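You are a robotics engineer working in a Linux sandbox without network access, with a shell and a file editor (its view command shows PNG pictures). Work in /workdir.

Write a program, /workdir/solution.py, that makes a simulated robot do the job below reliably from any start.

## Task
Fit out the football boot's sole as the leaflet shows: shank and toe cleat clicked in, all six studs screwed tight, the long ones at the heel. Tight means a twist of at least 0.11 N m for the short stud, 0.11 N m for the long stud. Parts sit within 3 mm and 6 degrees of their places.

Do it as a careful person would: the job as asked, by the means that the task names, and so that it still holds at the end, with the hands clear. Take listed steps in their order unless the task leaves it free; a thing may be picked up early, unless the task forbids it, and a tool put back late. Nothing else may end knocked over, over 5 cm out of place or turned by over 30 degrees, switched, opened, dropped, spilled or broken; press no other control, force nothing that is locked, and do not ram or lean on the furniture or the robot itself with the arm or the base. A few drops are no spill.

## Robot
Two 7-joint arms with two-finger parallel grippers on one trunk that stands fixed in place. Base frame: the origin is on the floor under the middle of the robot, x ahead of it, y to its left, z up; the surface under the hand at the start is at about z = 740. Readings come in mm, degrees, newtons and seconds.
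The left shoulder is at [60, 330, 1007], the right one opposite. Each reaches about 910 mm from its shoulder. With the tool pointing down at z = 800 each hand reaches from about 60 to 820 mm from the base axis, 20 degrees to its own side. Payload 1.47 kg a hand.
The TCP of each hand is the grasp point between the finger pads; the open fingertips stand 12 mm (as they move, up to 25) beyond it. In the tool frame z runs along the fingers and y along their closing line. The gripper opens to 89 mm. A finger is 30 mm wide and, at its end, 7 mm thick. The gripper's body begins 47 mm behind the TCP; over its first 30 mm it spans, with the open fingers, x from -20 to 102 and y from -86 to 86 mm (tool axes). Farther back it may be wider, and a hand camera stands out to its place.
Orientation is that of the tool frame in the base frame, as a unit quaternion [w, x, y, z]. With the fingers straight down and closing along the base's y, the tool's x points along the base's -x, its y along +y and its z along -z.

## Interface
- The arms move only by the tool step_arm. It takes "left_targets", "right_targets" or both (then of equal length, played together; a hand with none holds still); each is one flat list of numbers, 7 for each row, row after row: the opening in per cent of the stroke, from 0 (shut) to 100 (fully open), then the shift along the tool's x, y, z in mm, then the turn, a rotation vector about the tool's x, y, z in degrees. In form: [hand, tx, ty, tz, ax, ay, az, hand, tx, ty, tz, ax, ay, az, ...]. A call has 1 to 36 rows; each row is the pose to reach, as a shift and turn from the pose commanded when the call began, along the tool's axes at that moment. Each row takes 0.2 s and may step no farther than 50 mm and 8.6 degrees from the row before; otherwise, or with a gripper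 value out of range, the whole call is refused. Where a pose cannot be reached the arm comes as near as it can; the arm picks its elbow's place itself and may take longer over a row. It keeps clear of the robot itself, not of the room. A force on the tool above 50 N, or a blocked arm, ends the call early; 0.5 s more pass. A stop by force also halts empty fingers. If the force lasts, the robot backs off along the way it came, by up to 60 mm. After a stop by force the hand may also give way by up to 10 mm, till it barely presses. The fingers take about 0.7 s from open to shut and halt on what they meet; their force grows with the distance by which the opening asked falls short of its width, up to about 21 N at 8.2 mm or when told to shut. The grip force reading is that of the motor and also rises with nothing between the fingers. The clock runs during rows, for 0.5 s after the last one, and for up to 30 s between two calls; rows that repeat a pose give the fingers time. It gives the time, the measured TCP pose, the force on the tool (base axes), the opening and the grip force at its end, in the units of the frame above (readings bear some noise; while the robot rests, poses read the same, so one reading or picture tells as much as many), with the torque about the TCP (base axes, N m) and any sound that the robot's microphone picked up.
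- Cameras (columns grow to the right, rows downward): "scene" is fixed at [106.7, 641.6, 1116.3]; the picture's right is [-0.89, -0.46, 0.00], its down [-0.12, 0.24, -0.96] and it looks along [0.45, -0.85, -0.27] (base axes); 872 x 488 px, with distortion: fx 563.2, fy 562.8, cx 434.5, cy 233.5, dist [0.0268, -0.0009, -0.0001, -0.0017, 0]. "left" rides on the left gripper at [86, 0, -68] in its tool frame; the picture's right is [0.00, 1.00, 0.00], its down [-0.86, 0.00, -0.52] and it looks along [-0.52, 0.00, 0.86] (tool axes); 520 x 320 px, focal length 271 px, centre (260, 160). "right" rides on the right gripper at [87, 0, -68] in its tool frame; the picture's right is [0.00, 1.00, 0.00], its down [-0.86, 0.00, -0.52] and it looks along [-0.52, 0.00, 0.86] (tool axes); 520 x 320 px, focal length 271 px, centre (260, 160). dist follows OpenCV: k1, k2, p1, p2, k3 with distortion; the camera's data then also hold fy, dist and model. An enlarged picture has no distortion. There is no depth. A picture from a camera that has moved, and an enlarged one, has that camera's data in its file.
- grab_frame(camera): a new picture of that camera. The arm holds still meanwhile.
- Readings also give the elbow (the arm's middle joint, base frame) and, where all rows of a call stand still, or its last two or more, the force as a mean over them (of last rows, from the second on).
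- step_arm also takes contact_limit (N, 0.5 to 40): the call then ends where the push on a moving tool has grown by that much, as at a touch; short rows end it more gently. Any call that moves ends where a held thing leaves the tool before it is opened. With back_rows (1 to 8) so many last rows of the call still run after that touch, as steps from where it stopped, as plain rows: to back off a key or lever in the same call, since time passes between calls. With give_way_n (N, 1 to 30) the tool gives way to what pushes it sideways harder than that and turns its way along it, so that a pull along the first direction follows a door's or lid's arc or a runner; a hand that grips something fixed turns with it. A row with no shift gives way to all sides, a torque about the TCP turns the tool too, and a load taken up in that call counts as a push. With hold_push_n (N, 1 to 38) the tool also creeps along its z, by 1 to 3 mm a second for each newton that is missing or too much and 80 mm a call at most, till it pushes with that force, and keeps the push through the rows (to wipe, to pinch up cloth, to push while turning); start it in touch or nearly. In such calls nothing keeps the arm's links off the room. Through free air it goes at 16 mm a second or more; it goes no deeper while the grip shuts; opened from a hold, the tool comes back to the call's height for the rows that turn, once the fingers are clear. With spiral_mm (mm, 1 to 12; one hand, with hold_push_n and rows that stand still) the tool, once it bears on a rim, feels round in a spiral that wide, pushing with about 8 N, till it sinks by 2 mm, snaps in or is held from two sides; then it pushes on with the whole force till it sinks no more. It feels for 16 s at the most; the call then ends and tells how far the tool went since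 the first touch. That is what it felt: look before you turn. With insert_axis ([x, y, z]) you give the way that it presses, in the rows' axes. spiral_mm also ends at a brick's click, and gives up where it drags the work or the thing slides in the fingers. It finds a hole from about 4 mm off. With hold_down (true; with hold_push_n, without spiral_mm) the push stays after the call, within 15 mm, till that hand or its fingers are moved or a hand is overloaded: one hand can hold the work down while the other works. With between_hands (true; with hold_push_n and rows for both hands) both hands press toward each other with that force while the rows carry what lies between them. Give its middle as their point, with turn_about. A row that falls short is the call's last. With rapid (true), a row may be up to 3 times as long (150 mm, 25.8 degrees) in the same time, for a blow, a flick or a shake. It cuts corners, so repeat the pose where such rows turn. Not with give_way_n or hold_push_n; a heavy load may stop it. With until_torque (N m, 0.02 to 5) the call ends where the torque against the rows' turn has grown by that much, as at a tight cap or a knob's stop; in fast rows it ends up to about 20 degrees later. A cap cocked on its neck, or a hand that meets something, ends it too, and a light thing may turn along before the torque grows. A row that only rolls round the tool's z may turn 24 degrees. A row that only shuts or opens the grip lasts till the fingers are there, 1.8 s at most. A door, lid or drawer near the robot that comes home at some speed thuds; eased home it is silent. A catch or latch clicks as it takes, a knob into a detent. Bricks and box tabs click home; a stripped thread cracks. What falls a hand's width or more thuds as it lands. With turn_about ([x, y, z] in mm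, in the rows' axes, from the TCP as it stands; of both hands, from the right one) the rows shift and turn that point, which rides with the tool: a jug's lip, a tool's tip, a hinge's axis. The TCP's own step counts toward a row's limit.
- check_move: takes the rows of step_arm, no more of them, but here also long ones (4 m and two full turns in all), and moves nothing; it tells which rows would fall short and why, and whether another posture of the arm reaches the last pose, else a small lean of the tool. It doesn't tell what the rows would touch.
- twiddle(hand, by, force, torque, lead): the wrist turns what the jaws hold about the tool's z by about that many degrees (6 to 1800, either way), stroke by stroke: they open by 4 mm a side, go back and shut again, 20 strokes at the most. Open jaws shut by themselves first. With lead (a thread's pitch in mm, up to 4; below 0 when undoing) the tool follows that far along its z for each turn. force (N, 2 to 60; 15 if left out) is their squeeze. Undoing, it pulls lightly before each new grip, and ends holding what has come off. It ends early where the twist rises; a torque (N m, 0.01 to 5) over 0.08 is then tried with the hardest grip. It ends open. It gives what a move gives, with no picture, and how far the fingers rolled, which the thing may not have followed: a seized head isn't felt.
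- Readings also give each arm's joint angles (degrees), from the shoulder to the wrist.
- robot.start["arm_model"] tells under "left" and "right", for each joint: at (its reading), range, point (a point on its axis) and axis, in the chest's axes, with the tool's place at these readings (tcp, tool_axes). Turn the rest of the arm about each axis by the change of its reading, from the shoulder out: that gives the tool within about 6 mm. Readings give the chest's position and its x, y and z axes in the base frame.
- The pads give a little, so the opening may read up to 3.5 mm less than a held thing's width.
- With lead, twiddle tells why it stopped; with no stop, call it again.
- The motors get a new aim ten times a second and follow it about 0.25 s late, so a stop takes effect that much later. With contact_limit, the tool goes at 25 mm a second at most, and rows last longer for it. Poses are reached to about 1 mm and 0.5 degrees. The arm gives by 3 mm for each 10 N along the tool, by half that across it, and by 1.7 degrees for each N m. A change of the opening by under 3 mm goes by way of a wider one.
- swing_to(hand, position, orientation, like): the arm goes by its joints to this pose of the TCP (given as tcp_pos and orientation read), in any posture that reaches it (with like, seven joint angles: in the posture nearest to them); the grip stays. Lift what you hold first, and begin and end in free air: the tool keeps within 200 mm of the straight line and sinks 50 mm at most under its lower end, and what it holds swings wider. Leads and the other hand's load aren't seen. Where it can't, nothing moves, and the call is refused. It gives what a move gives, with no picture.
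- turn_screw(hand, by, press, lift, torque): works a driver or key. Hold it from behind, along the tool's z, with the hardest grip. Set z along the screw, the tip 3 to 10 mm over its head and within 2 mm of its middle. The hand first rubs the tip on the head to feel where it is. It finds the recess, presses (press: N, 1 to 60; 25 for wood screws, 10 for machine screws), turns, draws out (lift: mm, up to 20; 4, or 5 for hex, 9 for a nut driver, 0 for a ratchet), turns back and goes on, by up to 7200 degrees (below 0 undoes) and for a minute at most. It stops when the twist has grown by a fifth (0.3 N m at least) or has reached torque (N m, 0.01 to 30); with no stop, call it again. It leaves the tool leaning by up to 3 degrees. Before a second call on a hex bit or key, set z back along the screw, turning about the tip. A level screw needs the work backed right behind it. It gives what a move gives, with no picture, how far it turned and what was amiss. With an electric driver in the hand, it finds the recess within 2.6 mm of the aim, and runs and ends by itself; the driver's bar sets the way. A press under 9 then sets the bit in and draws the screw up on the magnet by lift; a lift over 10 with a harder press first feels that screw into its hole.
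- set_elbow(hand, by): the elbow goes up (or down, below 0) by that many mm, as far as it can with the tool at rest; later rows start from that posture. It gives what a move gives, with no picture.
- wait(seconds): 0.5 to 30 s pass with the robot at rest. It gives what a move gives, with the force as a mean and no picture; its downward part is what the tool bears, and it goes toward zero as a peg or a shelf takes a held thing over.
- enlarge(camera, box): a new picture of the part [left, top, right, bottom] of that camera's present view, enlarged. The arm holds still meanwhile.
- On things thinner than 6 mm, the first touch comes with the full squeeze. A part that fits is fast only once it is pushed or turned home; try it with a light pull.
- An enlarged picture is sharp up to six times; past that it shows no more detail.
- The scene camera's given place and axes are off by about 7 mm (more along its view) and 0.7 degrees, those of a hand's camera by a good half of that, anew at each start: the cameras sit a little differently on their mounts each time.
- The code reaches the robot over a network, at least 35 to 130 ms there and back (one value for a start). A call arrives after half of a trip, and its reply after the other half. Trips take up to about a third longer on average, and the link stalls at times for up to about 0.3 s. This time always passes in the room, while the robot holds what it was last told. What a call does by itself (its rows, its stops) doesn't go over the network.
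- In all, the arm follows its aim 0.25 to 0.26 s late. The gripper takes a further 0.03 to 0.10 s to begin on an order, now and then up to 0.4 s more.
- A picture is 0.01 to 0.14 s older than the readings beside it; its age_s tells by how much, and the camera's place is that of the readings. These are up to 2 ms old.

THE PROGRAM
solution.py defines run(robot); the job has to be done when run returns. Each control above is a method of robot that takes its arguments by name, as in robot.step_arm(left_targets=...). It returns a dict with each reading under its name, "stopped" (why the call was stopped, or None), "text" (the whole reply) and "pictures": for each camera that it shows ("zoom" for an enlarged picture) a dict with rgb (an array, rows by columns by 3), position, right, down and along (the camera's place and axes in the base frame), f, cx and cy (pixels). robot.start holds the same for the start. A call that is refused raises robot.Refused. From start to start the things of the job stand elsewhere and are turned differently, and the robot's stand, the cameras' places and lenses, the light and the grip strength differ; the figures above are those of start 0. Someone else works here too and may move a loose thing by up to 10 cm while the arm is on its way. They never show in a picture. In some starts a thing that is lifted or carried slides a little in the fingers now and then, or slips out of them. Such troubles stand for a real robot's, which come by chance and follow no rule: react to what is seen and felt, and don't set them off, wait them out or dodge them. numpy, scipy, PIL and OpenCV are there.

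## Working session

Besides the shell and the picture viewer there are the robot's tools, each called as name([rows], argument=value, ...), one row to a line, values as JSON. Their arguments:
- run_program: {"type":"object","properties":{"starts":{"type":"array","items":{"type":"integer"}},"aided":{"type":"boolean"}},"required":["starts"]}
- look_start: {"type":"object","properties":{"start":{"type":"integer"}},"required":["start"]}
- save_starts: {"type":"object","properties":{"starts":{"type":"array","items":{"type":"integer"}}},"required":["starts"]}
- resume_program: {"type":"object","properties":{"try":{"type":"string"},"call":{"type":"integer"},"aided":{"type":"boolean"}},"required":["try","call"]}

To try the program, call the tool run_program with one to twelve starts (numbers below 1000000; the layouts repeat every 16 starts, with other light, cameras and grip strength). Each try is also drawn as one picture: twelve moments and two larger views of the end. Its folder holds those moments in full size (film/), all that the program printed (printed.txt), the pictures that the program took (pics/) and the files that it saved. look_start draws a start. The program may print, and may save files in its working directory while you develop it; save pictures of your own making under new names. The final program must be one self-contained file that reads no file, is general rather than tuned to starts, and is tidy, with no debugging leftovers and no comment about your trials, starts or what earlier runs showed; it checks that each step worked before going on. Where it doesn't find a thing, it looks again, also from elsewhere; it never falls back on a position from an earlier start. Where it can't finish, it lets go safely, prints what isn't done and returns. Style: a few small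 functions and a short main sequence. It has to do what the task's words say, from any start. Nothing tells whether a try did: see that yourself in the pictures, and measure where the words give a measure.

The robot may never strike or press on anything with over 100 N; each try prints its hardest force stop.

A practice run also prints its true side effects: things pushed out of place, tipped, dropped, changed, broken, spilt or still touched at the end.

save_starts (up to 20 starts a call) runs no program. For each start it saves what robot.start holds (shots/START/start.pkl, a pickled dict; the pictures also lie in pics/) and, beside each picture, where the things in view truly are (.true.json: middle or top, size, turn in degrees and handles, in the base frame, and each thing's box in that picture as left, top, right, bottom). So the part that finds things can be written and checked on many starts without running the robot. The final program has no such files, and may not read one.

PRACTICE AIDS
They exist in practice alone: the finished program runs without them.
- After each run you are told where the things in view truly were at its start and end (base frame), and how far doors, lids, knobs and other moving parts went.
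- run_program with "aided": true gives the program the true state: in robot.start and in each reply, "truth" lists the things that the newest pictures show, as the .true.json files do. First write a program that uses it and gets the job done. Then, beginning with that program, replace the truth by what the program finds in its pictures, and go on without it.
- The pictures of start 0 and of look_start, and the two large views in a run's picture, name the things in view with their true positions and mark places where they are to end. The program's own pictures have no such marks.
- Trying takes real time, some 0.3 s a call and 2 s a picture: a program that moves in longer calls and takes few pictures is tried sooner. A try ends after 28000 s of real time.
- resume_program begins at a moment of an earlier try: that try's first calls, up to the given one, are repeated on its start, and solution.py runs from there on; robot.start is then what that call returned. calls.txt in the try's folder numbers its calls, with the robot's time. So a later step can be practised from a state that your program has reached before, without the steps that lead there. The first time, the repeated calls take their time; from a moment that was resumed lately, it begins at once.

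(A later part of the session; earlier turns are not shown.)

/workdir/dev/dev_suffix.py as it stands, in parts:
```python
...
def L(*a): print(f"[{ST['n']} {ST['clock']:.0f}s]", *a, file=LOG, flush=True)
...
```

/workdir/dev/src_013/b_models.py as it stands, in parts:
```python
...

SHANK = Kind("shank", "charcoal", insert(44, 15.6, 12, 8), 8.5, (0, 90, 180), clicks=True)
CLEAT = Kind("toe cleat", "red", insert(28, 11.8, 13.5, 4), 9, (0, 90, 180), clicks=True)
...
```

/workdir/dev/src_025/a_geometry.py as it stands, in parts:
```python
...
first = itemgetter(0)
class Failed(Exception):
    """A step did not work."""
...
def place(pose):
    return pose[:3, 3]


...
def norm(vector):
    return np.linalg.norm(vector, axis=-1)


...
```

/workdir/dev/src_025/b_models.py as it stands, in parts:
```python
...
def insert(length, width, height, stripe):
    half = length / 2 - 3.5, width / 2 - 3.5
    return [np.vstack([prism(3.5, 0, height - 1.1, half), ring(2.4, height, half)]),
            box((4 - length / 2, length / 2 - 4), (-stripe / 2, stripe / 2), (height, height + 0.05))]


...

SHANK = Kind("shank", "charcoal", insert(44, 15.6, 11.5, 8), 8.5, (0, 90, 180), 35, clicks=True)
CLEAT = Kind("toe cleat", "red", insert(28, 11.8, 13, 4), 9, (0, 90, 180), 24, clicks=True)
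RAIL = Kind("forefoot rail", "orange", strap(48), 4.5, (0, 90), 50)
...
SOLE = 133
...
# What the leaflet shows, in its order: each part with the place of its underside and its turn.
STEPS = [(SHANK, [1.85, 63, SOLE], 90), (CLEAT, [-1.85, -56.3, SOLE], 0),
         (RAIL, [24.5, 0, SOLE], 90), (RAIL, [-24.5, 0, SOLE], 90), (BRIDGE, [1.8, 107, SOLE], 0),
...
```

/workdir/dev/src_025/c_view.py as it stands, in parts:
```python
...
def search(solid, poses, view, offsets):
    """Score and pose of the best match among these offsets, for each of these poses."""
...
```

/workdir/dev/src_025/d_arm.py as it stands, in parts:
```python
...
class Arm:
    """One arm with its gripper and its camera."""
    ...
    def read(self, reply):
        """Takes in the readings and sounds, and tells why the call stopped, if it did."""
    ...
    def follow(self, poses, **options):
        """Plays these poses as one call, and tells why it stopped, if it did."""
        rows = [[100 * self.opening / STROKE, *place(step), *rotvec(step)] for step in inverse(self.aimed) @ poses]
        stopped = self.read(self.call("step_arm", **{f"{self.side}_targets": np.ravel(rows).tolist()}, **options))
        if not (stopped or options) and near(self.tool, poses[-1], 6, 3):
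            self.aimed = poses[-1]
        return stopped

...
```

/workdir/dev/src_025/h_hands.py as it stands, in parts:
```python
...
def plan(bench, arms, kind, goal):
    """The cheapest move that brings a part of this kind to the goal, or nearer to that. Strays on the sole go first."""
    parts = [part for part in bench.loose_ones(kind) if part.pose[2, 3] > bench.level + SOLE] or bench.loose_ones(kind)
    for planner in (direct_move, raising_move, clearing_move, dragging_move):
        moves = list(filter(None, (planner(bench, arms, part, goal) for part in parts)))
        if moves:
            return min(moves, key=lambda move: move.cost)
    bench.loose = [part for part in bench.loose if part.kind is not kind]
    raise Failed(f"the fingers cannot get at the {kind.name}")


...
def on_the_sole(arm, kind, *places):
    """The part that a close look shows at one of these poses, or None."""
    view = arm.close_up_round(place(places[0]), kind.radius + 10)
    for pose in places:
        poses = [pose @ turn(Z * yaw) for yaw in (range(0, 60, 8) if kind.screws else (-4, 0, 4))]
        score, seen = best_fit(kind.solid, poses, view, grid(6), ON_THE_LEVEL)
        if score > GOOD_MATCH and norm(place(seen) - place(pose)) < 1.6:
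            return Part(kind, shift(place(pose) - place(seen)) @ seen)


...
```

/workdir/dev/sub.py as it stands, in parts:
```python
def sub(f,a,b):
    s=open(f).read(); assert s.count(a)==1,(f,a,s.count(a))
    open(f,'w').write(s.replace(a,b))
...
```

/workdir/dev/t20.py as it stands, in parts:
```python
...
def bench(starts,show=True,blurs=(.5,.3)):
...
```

```bash
cd /workdir/dev; export OMP_NUM_THREADS=1 OPENBLAS_NUM_THREADS=1; python3 - <<'P'
from sub import *
sub('src/b_models.py','insert(44, 15.6, 11.5, 8)','insert(44, 15.6, 12, 8)')
sub('src/b_models.py','insert(28, 11.8, 13, 4)','insert(28, 11.8, 14, 4)')
sub('src/b_models.py','[-1.85, -56.3, SOLE]','[-2.1, -56.1, SOLE]')
sub('src/h_hands.py','norm(place(seen) - place(pose)) < 1.6:','norm(place(seen) - place(pose)) < (2.5 if kind.clicks else 1.6):')
P
./build.sh; (timeout 560 python3 t40.py 0 1 2 3 4 5 6 7 > o1.txt 2>&1 & timeout 560 python3 t40.py 8 9 10 11 12 13 14 15 > o2.txt 2>&1; wait); cat o1.txt o2.txt | cut -c1-120
```

```text
1387 lines
layout 0 11 True
layout 1 11 True
layout 2 11 True
layout 3 11 True
  forefoot rail t0 [488. 172. 745.] cle:l14.9t24>24 dir:l3.4t0>0 [array([453., 279.])] 8s
  short stud t90 [ 463. -131.  749.] cle:r6.3t25>25 rai:l14.8t0>49 dir:r4.4t20>19 [array([ 353., -201.]), array([ 573., 
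  short stud t90 [ 407. -134.  749.] cle:r1.9t0>0 rai:r18.0t0>49 dir:l4.4t20>19 [array([333., -61.]), array([373., 359.]
layout 4 11 True
  short stud t90 [ 491. -216.  748.] cle:r11.5t30>30 rai:r14.8t0>49 dir:r5.0t0>39 [array([ 353., -221.]), array([ 593., 
  long stud t104 [ 403. -330.  749.] rai:r20.2t10>54 dir:r5.0t0>39 [array([ 593., -301.])] 3s
layout 5 11 True
layout 6 11 True
  toe cleat t180 [571. 324. 745.] cle:l2.0t0>0 rai:l10.1t30>38 rai:r11.7t10>56 dir:r1.3t0>0 [array([443., 349.]), array(
layout 7 11 True
layout 8 11 True
  short stud t0 [ 361. -114.  750.] cle:r4.6t0>0 dir:r1.6t0>0 [array([ 523., -171.])] 10s
layout 9 11 True
layout 10 11 True
  short stud t0 [ 418. -265.  750.] cle:r4.8t0>0 dir:r1.6t0>0 [array([ 543., -151.])] 11s
layout 11 11 True
  forefoot rail t0 [716.   8. 745.] cle:l12.3t5>5 dir:l3.1t0>0 [array([553., 379.])] 9s
layout 12 11 True
  long stud t104 [ 529. -228.  749.] rai:r15.8t10>54 dir:r5.9t10>29 [array([ 593., -151.])] 3s
layout 13 11 True
  forefoot rail t0 [400. -40. 745.] cle:r15.9t25>25 dir:r3.8t0>0 [array([313., -91.])] 15s
  short stud t90 [ 393. -284.  749.] rai:r18.5t0>49 dir:l4.6t20>19 [array([393., 249.])] 2s
  long stud t104 [ 468. -382.  750.] rai:r19.3t10>54 dir:l4.9t20>19 [array([393., 249.])] 3s
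layout 14 11 True
layout 15 11 True
  short stud t90 [ 441. -182.  749.] cle:r8.4t24>24 rai:l14.1t39>10 dir:r4.5t20>19 [array([ 543., -251.]), array([283., 
```

```bash
cd /workdir; python3 - <<'P'
import glob,re,numpy as np,collections
D=collections.defaultdict(list)
for f in glob.glob('runs/02[034]_*/log.txt'):
    prev=''
    for l in open(f):
        m=re.search(r'on sole (.*?) (True|False) score (\S+) off \[(.*?)\]',l)
        if m and ('lowered' in prev or 'spiral' in prev):
            o=np.array(m[4].split(),float); D[m[1]].append((float(m[3]),np.linalg.norm(o),f.split('/')[1]))
        prev=l
for k,v in D.items():
    a=np.array([x[:2] for x in v]); print(k,len(v),'score min/5%',a[:,0].min(),np.percentile(a[:,0],5).round(2),'off 50/95/max',np.percentile(a[:,1],[50,95,100]).round(2),[ (x[0],round(x[1],1),x[2]) for x in v if x[1]>1.3 or x[0]<0.46])
P
```

```text
shank 37 score min/5% 0.76 0.79 off 50/95/max [0.5  0.73 0.78] []
toe cleat 36 score min/5% 0.73 0.73 off 50/95/max [0.83 1.37 1.6 ] [(0.77, np.float64(1.6), '023_start128'), (0.74, np.float64(1.6), '023_start137'), (0.77, np.float64(1.3), '020_start122')]
forefoot rail 69 score min/5% 0.74 0.76 off 50/95/max [0.6  0.83 1.  ] []
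heel bridge 32 score min/5% 0.8 0.81 off 50/95/max [0.5  0.87 1.  ] []
short stud 131 score min/5% 0.3 0.58 off 50/95/max [0.32 0.7  5.6 ] [(0.3, np.float64(1.4), '023_start137'), (0.38, np.float64(5.6), '024_start143')]
long stud 59 score min/5% 0.6 0.63 off 50/95/max [0.32 0.72 0.78] []
```

run_program(starts=[220,221,222,223,224,225,226,227,228,229,230,231], aided=false)

```text
start 220: the program ran to its end; ended at 1255 s after 770 calls; force stops 0; side effects: none; picture: runs/026_start220/film.png
truly, at the start (base frame, mm): forefoot rail middle [347.0, 145.0, 744.0], turned -145.0 degrees; forefoot rail middle [585.0, 212.0, 744.0], turned -150.0 degrees; heel bridge middle [413.0, 229.0, 744.0], turned -113.0 degrees; arch shank middle [610.0, 307.0, 746.0], turned -166.0 degrees; toe cleat middle [666.0, 278.0, 747.0], turned 39.0 degrees; short stud middle [353.0, -10.0, 750.0], turned -120.0 degrees; short stud middle [411.0, -252.0, 750.0], turned -105.0 degrees; short stud middle [415.0, -46.0, 750.0], turned -8.0 degrees; short stud middle [489.0, -175.0, 760.0], turned -39.0 degrees; long stud middle [350.0, -170.0, 752.0], turned 76.0 degrees; long stud middle [529.0, -228.0, 749.0], turned -62.0 degrees
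truly, at the end (base frame, mm): forefoot rail middle [518.0, 29.0, 877.0], turned 90.0 degrees; forefoot rail middle [571.0, 174.0, 749.0], turned 179.0 degrees; heel bridge middle [413.0, 229.0, 744.0], turned -113.0 degrees; arch shank middle [495.0, 92.0, 879.0], turned 90.0 degrees; toe cleat middle [491.0, -27.0, 880.0], turned 90.0 degrees; short stud middle [353.0, -10.0, 750.0], turned -120.0 degrees; short stud middle [411.0, -252.0, 750.0], turned -105.0 degrees; short stud middle [415.0, -46.0, 750.0], turned -8.0 degrees; short stud middle [489.0, -175.0, 760.0], turned -39.0 degrees; long stud middle [350.0, -170.0, 752.0], turned 76.0 degrees; long stud middle [529.0, -228.0, 749.0], turned -62.0 degrees; new roughing drum middle [365.0, 780.0, 758.0], turned -90.0 degrees
Trying again: the left arm was stopped: stopped in row 11 (left hand): the held thing left the tool; the commanded pose is now the measured one.
Trying again: the forefoot rail has moved too far in the fingers.
Trying again: the forefoot rail has moved too far in the fingers.
Trying again: the forefoot rail has moved too far in the fingers.
Trying again: the forefoot rail has moved too far in the fingers.
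Trying again: the forefoot rail has moved too far in the fingers.
Trying again: the forefoot rail has moved too far in the fingers.
Trying again: the forefoot rail has moved too far in the fingers.
Trying again: the forefoot rail has moved too far in the fingers.
Trying again: the forefoot rail has moved too far in the fingers.
Trying again: the forefoot rail has moved too far in the fingers.
Trying again: the forefoot rail has moved too far in the fingers.
Trying again: the left arm was stopped: stopped in row 2 (left hand): the held thing left the tool; the commanded pose is now the measured one.
Trying again: the forefoot rail has moved too far in the fingers.
Trying again: the forefoot rail has moved too far in the fingers.
Trying again: the forefoot rail has moved too far in the fingers.
Trying again: the forefoot rail has moved too far in the fingers.
Stopped, as the forefoot rail could not be fitted. Not done: forefoot rail, heel bridge, short stud, short stud, short stud, short stud, long stud, long stud.

start 221: the program ran to its end; ended at 1865 s after 634 calls; force stops 0; side effects: none; picture: runs/026_start221/film.png
truly, at the start (base frame, mm): forefoot rail middle [399.0, -41.0, 744.0], turned -103.0 degrees; forefoot rail middle [333.0, 176.0, 744.0], turned -58.0 degrees; heel bridge middle [419.0, 135.0, 744.0], turned -95.0 degrees; arch shank middle [709.0, 123.0, 746.0], turned 159.0 degrees; toe cleat middle [562.0, 185.0, 747.0], turned -106.0 degrees; short stud middle [354.0, -159.0, 750.0], turned 25.0 degrees; short stud middle [392.0, -286.0, 748.0], turned 175.0 degrees; short stud middle [589.0, -168.0, 750.0], turned 41.0 degrees; short stud middle [547.0, -198.0, 750.0], turned -172.0 degrees; long stud middle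 [339.0, -306.0, 752.0], turned 101.0 degrees; long stud middle [470.0, -382.0, 749.0], turned -20.0 degrees
truly, at the end (base frame, mm): forefoot rail middle [468.0, -71.0, 877.0], turned -90.0 degrees; forefoot rail middle [518.0, -71.0, 877.0], turned -90.0 degrees; heel bridge middle [495.0, 36.0, 877.0], turned 0.0 degrees; arch shank middle [495.0, -8.0, 879.0], turned 90.0 degrees; toe cleat middle [491.0, -127.0, 880.0], turned -90.0 degrees; short stud middle [469.0, -47.0, 885.0], turned -133.0 degrees; short stud middle [518.0, -47.0, 885.0], turned 42.0 degrees; short stud middle [469.0, -95.0, 885.0], turned -136.0 degrees; short stud middle [518.0, -95.0, 885.0], turned 166.0 degrees; long stud middle [474.0, 36.0, 887.0], turned 45.0 degrees; long stud middle [515.0, 36.0, 887.0], turned -43.0 degrees; red scrap tray middle [525.0, 640.0, 760.0], turned -90.0 degrees; spindle guard middle [508.0, 880.0, 847.0], turned -90.0 degrees
Trying again: the shank is not clicked in.
Trying again: the forefoot rail did not come up.

start 222: the program ran to its end; ended at 1698 s after 559 calls; force stops 0; side effects: none; picture: runs/026_start222/film.png
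truly, at the start (base frame, mm): forefoot rail middle [657.0, -140.0, 744.0], turned 97.0 degrees; forefoot rail middle [361.0, 36.0, 744.0], turned 17.0 degrees; heel bridge middle [588.0, 107.0, 744.0], turned -121.0 degrees; arch shank middle [656.0, 45.0, 746.0], turned 75.0 degrees; toe cleat middle [666.0, -19.0, 747.0], turned -111.0 degrees; short stud middle [461.0, -277.0, 750.0], turned -55.0 degrees; short stud middle [512.0, -416.0, 750.0], turned -111.0 degrees; short stud middle [683.0, -220.0, 750.0], turned -96.0 degrees; short stud middle [645.0, -232.0, 750.0], turned -89.0 degrees; long stud middle [344.0, -242.0, 752.0], turned 9.0 degrees; long stud middle [670.0, -399.0, 752.0], turned -40.0 degrees; new roughing drum middle [415.0, 630.0, 758.0], turned -90.0 degrees; red scrap tray middle [575.0, 590.0, 760.0], turned -90.0 degrees; clamp flange middle [545.0, 830.0, 862.0], turned -90.0 degrees; brass brush middle [545.0, 830.0, 844.0], turned -90.0 degrees; spindle guard middle [558.0, 830.0, 847.0], turned -90.0 degrees
truly, at the end (base frame, mm): forefoot rail middle [519.0, -121.0, 877.0], turned 90.0 degrees; heel bridge middle [545.0, -14.0, 877.0], turned -179.0 degrees; arch shank middle [545.0, -58.0, 879.0], turned 90.0 degrees; toe cleat middle [541.0, -177.0, 880.0], turned -90.0 degrees; short stud middle [518.0, -97.0, 885.0], turned -136.0 degrees; short stud middle [518.0, -145.0, 885.0], turned 166.0 degrees; long stud middle [565.0, -14.0, 887.0], turned 105.0 degrees; long stud middle [524.0, -14.0, 887.0], turned -137.0 degrees; new roughing drum middle [415.0, 630.0, 758.0], turned -90.0 degrees; red scrap tray middle [575.0, 590.0, 760.0], turned -90.0 degrees; spindle guard middle [558.0, 830.0, 847.0], turned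 -90.0 degrees; brass brush middle [545.0, 830.0, 844.0], turned -90.0 degrees
Trying again: the long stud is not where it was expected.

start 223: the program ran to its end; ended at 1793 s after 602 calls; force stops 0; side effects: none; picture: runs/026_start223/film.png
truly, at the start (base frame, mm): forefoot rail middle [364.0, 242.0, 744.0], turned 170.0 degrees; forefoot rail middle [306.0, 41.0, 744.0], turned -25.0 degrees; heel bridge middle [535.0, 178.0, 744.0], turned -62.0 degrees; arch shank middle [581.0, 322.0, 746.0], turned 115.0 degrees; toe cleat middle [600.0, 3.0, 747.0], turned -20.0 degrees; short stud middle [355.0, -238.0, 750.0], turned -149.0 degrees; short stud middle [309.0, -257.0, 750.0], turned -128.0 degrees; short stud middle [440.0, -182.0, 748.0], turned -7.0 degrees; short stud middle [543.0, -138.0, 750.0], turned 109.0 degrees; long stud middle [243.0, -287.0, 752.0], turned -83.0 degrees; long stud middle [439.0, -321.0, 762.0], turned -5.0 degrees
truly, at the end (base frame, mm): forefoot rail middle [418.0, -71.0, 877.0], turned -90.0 degrees; forefoot rail middle [468.0, -71.0, 877.0], turned -90.0 degrees; heel bridge middle [445.0, 36.0, 877.0], turned 0.0 degrees; arch shank middle [445.0, -8.0, 879.0], turned 90.0 degrees; toe cleat middle [441.0, -127.0, 880.0], turned -90.0 degrees; short stud middle [419.0, -47.0, 885.0], turned 104.0 degrees; short stud middle [468.0, -95.0, 885.0], turned 168.0 degrees; short stud middle [468.0, -47.0, 885.0], turned 71.0 degrees; short stud middle [419.0, -95.0, 885.0], turned -11.0 degrees; long stud middle [465.0, 36.0, 887.0], turned 166.0 degrees; long stud middle [424.0, 36.0, 887.0], turned -75.0 degrees
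Trying again: the shank is not where it was expected.

start 224: the program ran to its end; ended at 1590 s after 511 calls; force stops 0; side effects: none; picture: runs/026_start224/film.png
truly, at the start (base frame, mm): forefoot rail middle [761.0, 55.0, 744.0], turned 154.0 degrees; forefoot rail middle [522.0, 222.0, 744.0], turned 22.0 degrees; heel bridge middle [501.0, 135.0, 744.0], turned -116.0 degrees; arch shank middle [697.0, 108.0, 746.0], turned 98.0 degrees; toe cleat middle [585.0, 101.0, 747.0], turned 21.0 degrees; short stud middle [405.0, -94.0, 750.0], turned 161.0 degrees; short stud middle [427.0, -332.0, 750.0], turned -177.0 degrees; short stud middle [655.0, -237.0, 750.0], turned 120.0 degrees; short stud middle [589.0, -325.0, 760.0], turned -39.0 degrees; long stud middle [505.0, -322.0, 752.0], turned 131.0 degrees; long stud middle [585.0, -418.0, 752.0], turned -113.0 degrees
truly, at the end (base frame, mm): forefoot rail middle [568.0, -121.0, 877.0], turned 90.0 degrees; forefoot rail middle [617.0, -121.0, 877.0], turned 90.0 degrees; heel bridge middle [595.0, -14.0, 877.0], turned 180.0 degrees; arch shank middle [595.0, -58.0, 879.0], turned 90.0 degrees; toe cleat middle [591.0, -177.0, 880.0], turned -90.0 degrees; short stud middle [569.0, -145.0, 885.0], turned 43.0 degrees; short stud middle [618.0, -145.0, 885.0], turned 105.0 degrees; short stud middle [569.0, -97.0, 885.0], turned 103.0 degrees; short stud middle [618.0, -97.0, 885.0], turned -135.0 degrees; long stud middle [575.0, -14.0, 887.0], turned 46.0 degrees; long stud middle [616.0, -14.0, 887.0], turned 75.0 degrees
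Trying again: the shank did not come up.

start 225: the program ran to its end; ended at 1616 s after 536 calls; force stops 0; side effects: none; picture: runs/026_start225/film.png
truly, at the start (base frame, mm): forefoot rail middle [326.0, 132.0, 744.0], turned -169.0 degrees; forefoot rail middle [290.0, 255.0, 744.0], turned -179.0 degrees; heel bridge middle [396.0, 296.0, 744.0], turned -124.0 degrees; arch shank middle [587.0, 207.0, 746.0], turned -2.0 degrees; toe cleat middle [566.0, 137.0, 747.0], turned -133.0 degrees; short stud middle [287.0, -102.0, 750.0], turned 133.0 degrees; short stud middle [323.0, -242.0, 750.0], turned -142.0 degrees; short stud middle [538.0, -112.0, 750.0], turned -160.0 degrees; short stud middle [439.0, -175.0, 760.0], turned -39.0 degrees; long stud middle [242.0, -116.0, 752.0], turned 154.0 degrees; long stud middle [565.0, -201.0, 752.0], turned 112.0 degrees
truly, at the end (base frame, mm): forefoot rail middle [468.0, 29.0, 877.0], turned 90.0 degrees; forefoot rail middle [418.0, 29.0, 877.0], turned 90.0 degrees; heel bridge middle [445.0, 136.0, 877.0], turned -180.0 degrees; arch shank middle [445.0, 92.0, 879.0], turned -90.0 degrees; toe cleat middle [441.0, -27.0, 880.0], turned -90.0 degrees; short stud middle [468.0, 5.0, 885.0], turned 48.0 degrees; short stud middle [468.0, 53.0, 885.0], turned -167.0 degrees; short stud middle [419.0, 5.0, 885.0], turned 104.0 degrees; short stud middle [418.0, 53.0, 885.0], turned -104.0 degrees; long stud middle [424.0, 136.0, 887.0], turned 104.0 degrees; long stud middle [466.0, 136.0, 887.0], turned 75.0 degrees; red scrap tray middle [475.0, 740.0, 760.0], turned -90.0 degrees; new roughing drum middle [315.0, 780.0, 758.0], turned -90.0 degrees
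Trying again: the short stud did not come up.

start 226: the program ran to its end; ended at 1558 s after 503 calls; force stops 0; side effects: none; picture: runs/026_start226/film.png
truly, at the start (base frame, mm): forefoot rail middle [430.0, 65.0, 744.0], turned -1.0 degrees; forefoot rail middle [462.0, 142.0, 744.0], turned -176.0 degrees; heel bridge middle [527.0, 146.0, 744.0], turned -83.0 degrees; arch shank middle [661.0, 163.0, 746.0], turned 90.0 degrees; toe cleat middle [622.0, 196.0, 747.0], turned 88.0 degrees; short stud middle [541.0, -229.0, 760.0], turned -90.0 degrees; short stud middle [398.0, -298.0, 750.0], turned -163.0 degrees; short stud middle [654.0, -200.0, 750.0], turned 116.0 degrees; short stud middle [589.0, -275.0, 760.0], turned -39.0 degrees; long stud middle [466.0, -255.0, 752.0], turned -87.0 degrees; long stud middle [743.0, -218.0, 752.0], turned 142.0 degrees
truly, at the end (base frame, mm): forefoot rail middle [618.0, -71.0, 877.0], turned 90.0 degrees; forefoot rail middle [569.0, -71.0, 877.0], turned 90.0 degrees; heel bridge middle [594.0, 36.0, 877.0], turned -180.0 degrees; arch shank middle [595.0, -8.0, 879.0], turned 90.0 degrees; toe cleat middle [591.0, -127.0, 880.0], turned 90.0 degrees; short stud middle [618.0, -47.0, 885.0], turned 164.0 degrees; short stud middle [618.0, -95.0, 885.0], turned 104.0 degrees; short stud middle [569.0, -95.0, 885.0], turned -14.0 degrees; short stud middle [569.0, -47.0, 885.0], turned -138.0 degrees; long stud middle [574.0, 36.0, 887.0], turned 164.0 degrees; long stud middle [615.0, 36.0, 887.0], turned -10.0 degrees; red scrap tray middle [625.0, 640.0, 760.0], turned -90.0 degrees
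Trying again: the forefoot rail did not come up.

start 227: the program ran to its end; ended at 1861 s after 637 calls; force stops 0; side effects: none; picture: runs/026_start227/film.png
truly, at the start (base frame, mm): forefoot rail middle [487.0, 172.0, 744.0], turned -175.0 degrees; forefoot rail middle [566.0, 270.0, 744.0], turned 68.0 degrees; heel bridge middle [380.0, 201.0, 744.0], turned -104.0 degrees; arch shank middle [580.0, 179.0, 746.0], turned 77.0 degrees; toe cleat middle [603.0, 69.0, 747.0], turned 180.0 degrees; short stud middle [407.0, -133.0, 748.0], turned -31.0 degrees; short stud middle [410.0, -269.0, 750.0], turned 161.0 degrees; short stud middle [464.0, -130.0, 748.0], turned -2.0 degrees; short stud middle [566.0, -155.0, 750.0], turned 7.0 degrees; long stud middle [441.0, -225.0, 762.0], turned -22.0 degrees; long stud middle [646.0, -205.0, 752.0], turned -135.0 degrees
truly, at the end (base frame, mm): forefoot rail middle [469.0, -21.0, 877.0], turned 90.0 degrees; forefoot rail middle [518.0, -21.0, 877.0], turned -90.0 degrees; heel bridge middle [495.0, 86.0, 877.0], turned 0.0 degrees; arch shank middle [495.0, 42.0, 879.0], turned -90.0 degrees; toe cleat middle [491.0, -77.0, 880.0], turned -90.0 degrees; short stud middle [468.0, 3.0, 885.0], turned -9.0 degrees; short stud middle [518.0, -45.0, 885.0], turned 136.0 degrees; short stud middle [517.0, 3.0, 885.0], turned -173.0 degrees; short stud middle [469.0, -45.0, 885.0], turned -72.0 degrees; long stud middle [515.0, 86.0, 887.0], turned -135.0 degrees; long stud middle [474.0, 86.0, 887.0], turned -165.0 degrees; red scrap tray middle [525.0, 690.0, 760.0], turned -90.0 degrees; new roughing drum middle [365.0, 730.0, 758.0], turned -90.0 degrees
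Trying again: the forefoot rail did not come up.

start 228: the program ran to its end; ended at 1724 s after 573 calls; force stops 0; side effects: none; picture: runs/026_start228/film.png
truly, at the start (base frame, mm): forefoot rail middle [337.0, -49.0, 744.0], turned 136.0 degrees; forefoot rail middle [343.0, 124.0, 744.0], turned 64.0 degrees; heel bridge middle [545.0, 152.0, 744.0], turned -98.0 degrees; arch shank middle [612.0, 301.0, 746.0], turned -162.0 degrees; toe cleat middle [548.0, 90.0, 747.0], turned -124.0 degrees; short stud middle [338.0, -119.0, 750.0], turned 107.0 degrees; short stud middle [392.0, -393.0, 750.0], turned -8.0 degrees; short stud middle [491.0, -216.0, 748.0], turned 102.0 degrees; short stud middle [548.0, -286.0, 750.0], turned -157.0 degrees; long stud middle [402.0, -329.0, 749.0], turned 43.0 degrees; long stud middle [489.0, -371.0, 762.0], turned -5.0 degrees
truly, at the end (base frame, mm): forefoot rail middle [518.0, -121.0, 877.0], turned -90.0 degrees; forefoot rail middle [469.0, -121.0, 877.0], turned 90.0 degrees; heel bridge middle [495.0, -14.0, 877.0], turned 0.0 degrees; arch shank middle [495.0, -58.0, 879.0], turned 90.0 degrees; toe cleat middle [491.0, -177.0, 880.0], turned -90.0 degrees; short stud middle [518.0, -145.0, 885.0], turned -16.0 degrees; short stud middle [469.0, -97.0, 885.0], turned -77.0 degrees; short stud middle [518.0, -97.0, 885.0], turned -39.0 degrees; short stud middle [469.0, -145.0, 885.0], turned 104.0 degrees; long stud middle [516.0, -14.0, 887.0], turned -49.0 degrees; long stud middle [475.0, -14.0, 887.0], turned -74.0 degrees

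start 229: the program ran to its end; ended at 1552 s after 489 calls; force stops 0; side effects: none; picture: runs/026_start229/film.png
truly, at the start (base frame, mm): forefoot rail middle [342.0, 10.0, 744.0], turned 76.0 degrees; forefoot rail middle [625.0, 193.0, 744.0], turned 74.0 degrees; heel bridge middle [574.0, 321.0, 744.0], turned -55.0 degrees; arch shank middle [678.0, 301.0, 746.0], turned 118.0 degrees; toe cleat middle [730.0, 255.0, 747.0], turned -141.0 degrees; short stud middle [455.0, 4.0, 750.0], turned 133.0 degrees; short stud middle [415.0, -189.0, 750.0], turned 54.0 degrees; short stud middle [539.0, -129.0, 760.0], turned -56.0 degrees; short stud middle [539.0, -175.0, 760.0], turned -39.0 degrees; long stud middle [377.0, -139.0, 752.0], turned -168.0 degrees; long stud middle [458.0, -250.0, 750.0], turned -81.0 degrees
truly, at the end (base frame, mm): forefoot rail middle [568.0, 29.0, 877.0], turned 90.0 degrees; forefoot rail middle [519.0, 29.0, 877.0], turned -90.0 degrees; heel bridge middle [545.0, 136.0, 877.0], turned 0.0 degrees; arch shank middle [545.0, 92.0, 879.0], turned 90.0 degrees; toe cleat middle [541.0, -27.0, 880.0], turned -90.0 degrees; short stud middle [567.0, 53.0, 885.0], turned -133.0 degrees; short stud middle [518.0, 5.0, 885.0], turned -14.0 degrees; short stud middle [518.0, 53.0, 885.0], turned -76.0 degrees; short stud middle [567.0, 5.0, 885.0], turned -134.0 degrees; long stud middle [524.0, 136.0, 887.0], turned 103.0 degrees; long stud middle [565.0, 136.0, 887.0], turned -18.0 degrees; red scrap tray middle [575.0, 740.0, 760.0], turned -90.0 degrees

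start 230: the program ran to its end; ended at 1557 s after 491 calls; force stops 0; side effects: none; picture: runs/026_start230/film.png
truly, at the start (base frame, mm): forefoot rail middle [553.0, 146.0, 744.0], turned 153.0 degrees; forefoot rail middle [348.0, 275.0, 744.0], turned 49.0 degrees; heel bridge middle [417.0, 247.0, 744.0], turned -73.0 degrees; arch shank middle [601.0, 418.0, 746.0], turned -59.0 degrees; toe cleat middle [572.0, 326.0, 747.0], turned 154.0 degrees; short stud middle [291.0, 29.0, 750.0], turned -3.0 degrees; short stud middle [391.0, -221.0, 760.0], turned -73.0 degrees; short stud middle [353.0, 13.0, 750.0], turned 127.0 degrees; short stud middle [439.0, -175.0, 760.0], turned -39.0 degrees; long stud middle [281.0, -34.0, 752.0], turned -66.0 degrees; long stud middle [527.0, -227.0, 752.0], turned 62.0 degrees
truly, at the end (base frame, mm): forefoot rail middle [468.0, 29.0, 877.0], turned 90.0 degrees; forefoot rail middle [419.0, 29.0, 877.0], turned -90.0 degrees; heel bridge middle [445.0, 136.0, 877.0], turned -180.0 degrees; arch shank middle [445.0, 92.0, 879.0], turned -90.0 degrees; toe cleat middle [441.0, -27.0, 880.0], turned 90.0 degrees; short stud middle [418.0, 5.0, 885.0], turned -134.0 degrees; short stud middle [418.0, 53.0, 885.0], turned -105.0 degrees; short stud middle [467.0, 53.0, 885.0], turned 165.0 degrees; short stud middle [467.0, 5.0, 885.0], turned -136.0 degrees; long stud middle [424.0, 136.0, 887.0], turned -133.0 degrees; long stud middle [465.0, 136.0, 887.0], turned 14.0 degrees

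start 231: the program ran to its end; ended at 1715 s after 580 calls; force stops 0; side effects: none; picture: runs/026_start231/film.png
truly, at the start (base frame, mm): forefoot rail middle [535.0, 281.0, 744.0], turned 109.0 degrees; forefoot rail middle [523.0, 134.0, 744.0], turned 133.0 degrees; heel bridge middle [761.0, 231.0, 744.0], turned -64.0 degrees; arch shank middle [686.0, 327.0, 746.0], turned -122.0 degrees; toe cleat middle [786.0, 122.0, 747.0], turned 103.0 degrees; short stud middle [493.0, -59.0, 750.0], turned -178.0 degrees; short stud middle [529.0, -315.0, 750.0], turned 162.0 degrees; short stud middle [639.0, -179.0, 760.0], turned -56.0 degrees; short stud middle [639.0, -225.0, 760.0], turned -39.0 degrees; long stud middle [480.0, -236.0, 752.0], turned -95.0 degrees; long stud middle [639.0, -271.0, 762.0], turned -5.0 degrees
truly, at the end (base frame, mm): forefoot rail middle [619.0, -21.0, 877.0], turned 90.0 degrees; forefoot rail middle [668.0, -21.0, 877.0], turned 90.0 degrees; heel bridge middle [645.0, 86.0, 877.0], turned 0.0 degrees; arch shank middle [645.0, 42.0, 879.0], turned -90.0 degrees; toe cleat middle [641.0, -77.0, 880.0], turned 90.0 degrees; short stud middle [668.0, -45.0, 885.0], turned 46.0 degrees; short stud middle [619.0, -45.0, 885.0], turned 106.0 degrees; short stud middle [667.0, 3.0, 885.0], turned 105.0 degrees; short stud middle [618.0, 3.0, 885.0], turned -133.0 degrees; long stud middle [624.0, 86.0, 887.0], turned 106.0 degrees; long stud middle [665.0, 86.0, 887.0], turned -76.0 degrees; new roughing drum middle [515.0, 730.0, 758.0], turned -90.0 degrees; red scrap tray middle [675.0, 690.0, 760.0], turned -90.0 degrees
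Trying again: the shank did not come up.
Trying again: the right arm was stopped: stopped in row 7 (right hand): the held thing left the tool; the commanded pose is now the measured one.
```

```bash
cd /workdir; cp -r dev/src dev/src_026; ls runs/026_start220/pics | grep png | tr '\n' ' ' | sed 's/.png//g'; echo; ls runs/026_start222/pics | grep png | tail -8 | tr '\n' ' '; ls runs/026_start222/film; grep -n -B1 -A1 swing runs/026_start220/calls.txt | sed -n 1,5p; sed -n 150,260p runs/026_start220/calls.txt | awk '{printf "%s:%s ", $1, substr($4,1,4)}'
```

```text
000_left 000_right 000_scene 006_left 009_zoom 011_zoom 014_zoom 016_zoom 019_zoom 026_zoom 028_zoom 031_zoom 033_zoom 036_zoom 041_left 042_zoom 043_zoom 044_zoom 046_zoom 047_zoom 048_zoom 051_left 052_zoom 055_left 056_zoom 058_left 059_zoom 061_zoom 062_zoom 064_zoom 065_zoom 066_zoom 068_zoom 076_right 077_zoom 079_right 080_zoom 081_zoom 083_zoom 084_zoom 087_right 088_zoom 090_right 098_zoom 113_zoom 122_zoom 128_zoom 144_zoom 153_zoom 156_zoom 176_zoom 177_zoom 180_left 183_zoom 197_zoom 206_zoom 208_left 209_zoom 212_zoom 228_zoom 251_zoom 252_zoom 254_left 255_zoom 258_zoom 272_zoom 293_zoom 294_zoom 298_left 299_zoom 304_zoom 318_zoom 336_zoom 337_zoom 339_left 340_zoom 344_zoom 357_zoom 375_zoom 376_zoom 379_left 380_zoom 383_zoom 396_zoom 414_zoom 415_zoom 417_left 418_zoom 422_zoom 435_zoom 453_zoom 454_zoom 456_left 457_zoom 460_zoom 474_zoom 492_zoom 493_zoom 495_left 496_zoom 499_zoom 513_zoom 530_zoom 531_zoom 533_left 534_zoom 538_zoom 551_zoom 571_zoom 572_zoom 574_left 575_zoom 578_zoom 591_zoom 609_zoom 610_zoom 612_left 613_zoom 616_zoom 630_zoom 647_zoom 648_zoom 650_left 651_zoom 654_zoom 672_zoom 673_zoom 675_left 676_zoom 681_zoom 697_zoom 714_zoom 715_zoom 717_left 718_zoom 721_zoom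 735_zoom 752_zoom 753_zoom 755_left 756_zoom 759_zoom 773_zoom 790_zoom 791_zoom 793_left 794_zoom 797_zoom 811_zoom 828_zoom 829_zoom 
534_zoom.png 536_right.png 537_zoom.png 540_zoom.png 562_zoom.png 568_zoom.png 581_zoom.png 594_zoom.png 00_0s.png
01_39s.png
02_94s.png
03_135s.png
04_210s.png
05_293s.png
06_508s.png
07_744s.png
08_958s.png
09_1156s.png
10_1460s.png
11_1698s.png
2-2 6.8 s step_arm
3:3 8.3 s swing_to
4-4 11.4 s step_arm
--
16-16 28.9 s step_arm
150:step 151:enla 152:step 153:step 154:step 155:step 156:step 157:step 158:step 159:step 160:step 161:step 162:step 163:step 164:enla 165:step 166:step 167:step 168:step 169:step 170:step 171:step 172:enla 173:step 174:grab 175:enla 176:step 177:step 178:enla 179:step 180:step 181:step 182:step 183:step 184:step 185:step 186:step 187:step 188:step 189:step 190:step 191:step 192:enla 193:step 194:step 195:swin 196:step 197:step 198:step 199:step 200:step 201:step 202:step 203:step 204:step 205:step 206:step 207:step 208:step 209:step 210:step 211:swin 212:step 213:enla 214:enla 215:step 216:grab 217:enla 218:step 219:step 220:enla 221:step 222:step 223:step 224:step 225:step 226:step 227:step 228:step 229:step 230:step 231:step 232:step 233:enla 234:step 235:step 236:swin 237:step 238:step 239:step 240:step 241:step 242:step 243:step 244:step 245:step 246:step 247:step 248:swin 249:step 250:step 251:step 252:enla 253:enla 254:step 255:step 256:step 257:grab 258:enla 259:step 260:step 
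```

View /workdir/runs/026_start222/film.png

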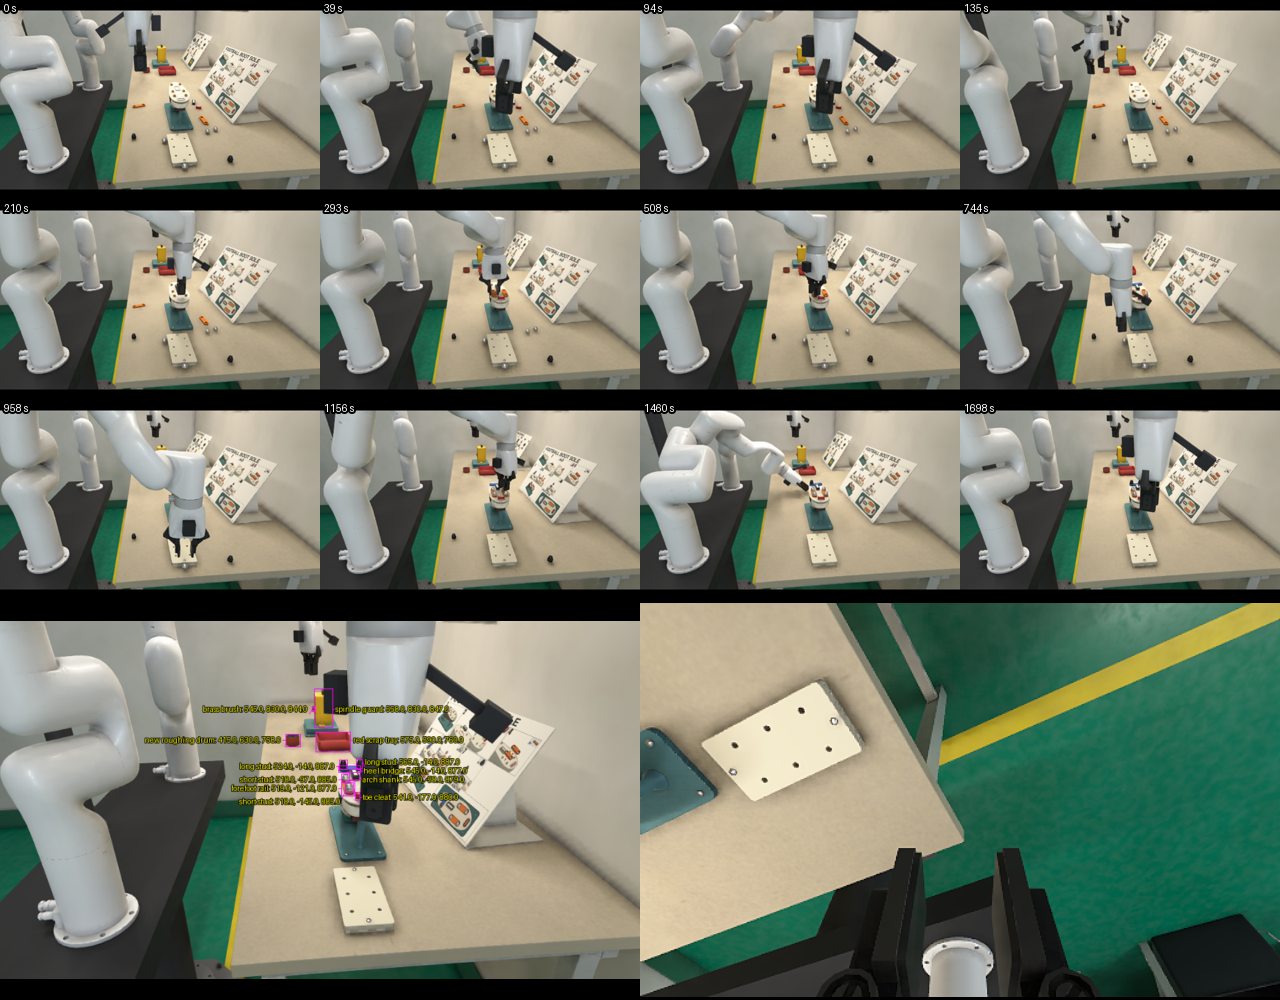

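```bash
cd /workdir; python3 - <<'P'
import cv2,numpy as np
a=cv2.imread('runs/026_start222/film/10_1460s.png'); print(a.shape); h,w=a.shape[:2]
c=a[int(h*.36):int(h*.58),int(w*.5):int(w*.625)]
ims=[cv2.resize(c,(320,320),interpolation=cv2.INTER_CUBIC)]+[cv2.imread(f'runs/026_start220/pics/{n}_zoom.png')[:,100:420] for n in (209,212,228,255,258,272,318)]
cv2.imwrite('m_026a.png',np.vstack([np.hstack(ims[:4]),np.hstack(ims[4:])]))
P
```

```text
(400, 640, 3)
```

View /workdir/m_026a.png

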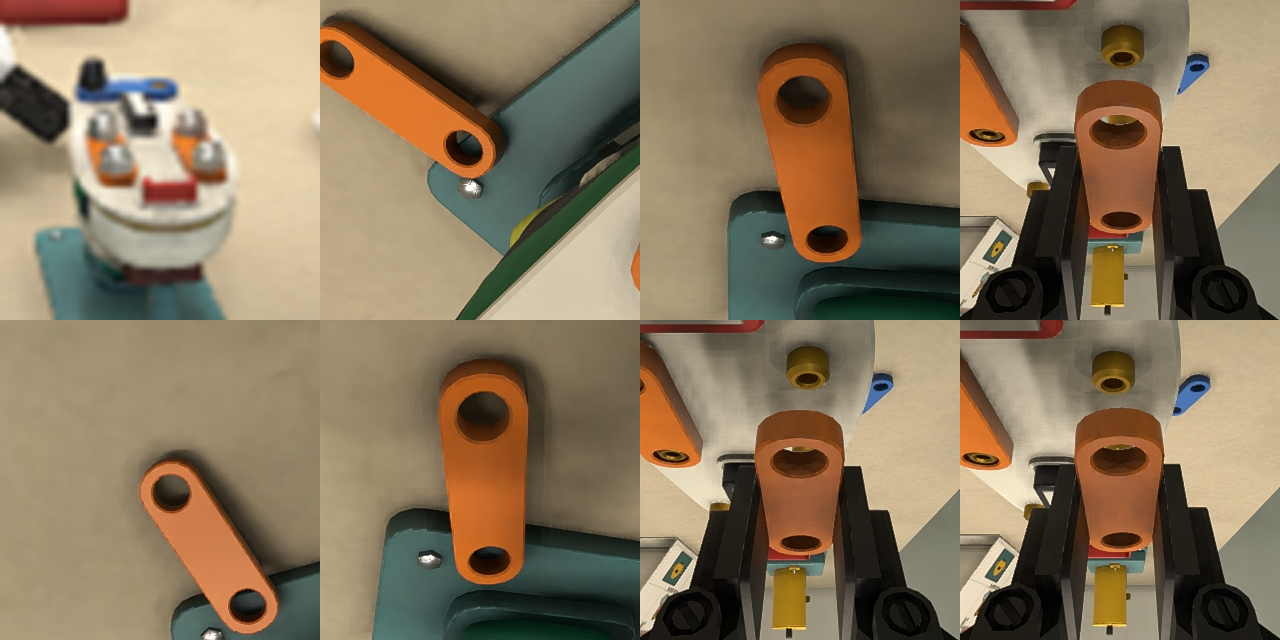

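```bash
cd /workdir/dev; python3 - <<'P'
from sub import *
s=open('src/g_plan.py').read().rstrip('\n')
s+='''


def planners_for(bench, part):
    """The ways to move a part, the best first. One that was taken in vain where it lies is first got out of there."""
    planners = [direct_move, raising_move, clearing_move, dragging_move]
    tries = sum(norm(place(grasp) - place(part.pose)) < 45 for grasp in bench.tried_grasps)
    skipped = (0, 0, 2, 2, 3)[tries % 5]
    return planners[skipped:] + planners[:skipped]
'''
open('src/g_plan.py','w').write(s)
sub('src/h_hands.py','''    for planner in (direct_move, raising_move, clearing_move, dragging_move):
        moves = list(filter(None, (planner(bench, arms, part, goal) for part in parts)))
''','''    for planners in zip(*[planners_for(bench, part) for part in parts]):
        moves = list(filter(None, (planner(bench, arms, part, goal) for planner, part in zip(planners, parts))))
''')
P
cat > x_drop.py <<'P'


# ======== practice only: open the fingers at a random point of some carries
RNG = None; DROPS = {}
_carry2, _play2 = carry, Arm.play
def carry(bench, move):
    global RNG
    if RNG is None: RNG = np.random.default_rng(int(abs(move.arm.mount[:3, 3]).sum() * 1e4) + 1)
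    kind, n = move.part.kind, len(bench.fitted)
    if DROPS.get(n, 0) < (1 if kind.screws else 2) and RNG.random() < (0.4 if kind.screws else 0.75):
        def play(self, path):
            if len(path) < 6 or norm((place(path[0]) - place(path[-1]))[:2]) < 45 or norm((place(path[-1]) - place(move.release))[:2]) > 25: return _play2(self, path)
            Arm.play = _play2; DROPS[n] = DROPS.get(n, 0) + 1
            k = int(len(path) * RNG.uniform(0.35, 1)); _play2(self, path[:max(k - 2, 1)])
            self.opening = self.gap + 12; self.follow(path[max(k - 2, 1):k + 1])
            L('  FORCED DROP', kind.name, place(self.tool)); raise Failed('forced drop')
        Arm.play = play
    try: return _carry2(bench, move)
    finally: Arm.play = _play2
P
./build.sh dev x_drop.py
```

```text
1493 lines
```

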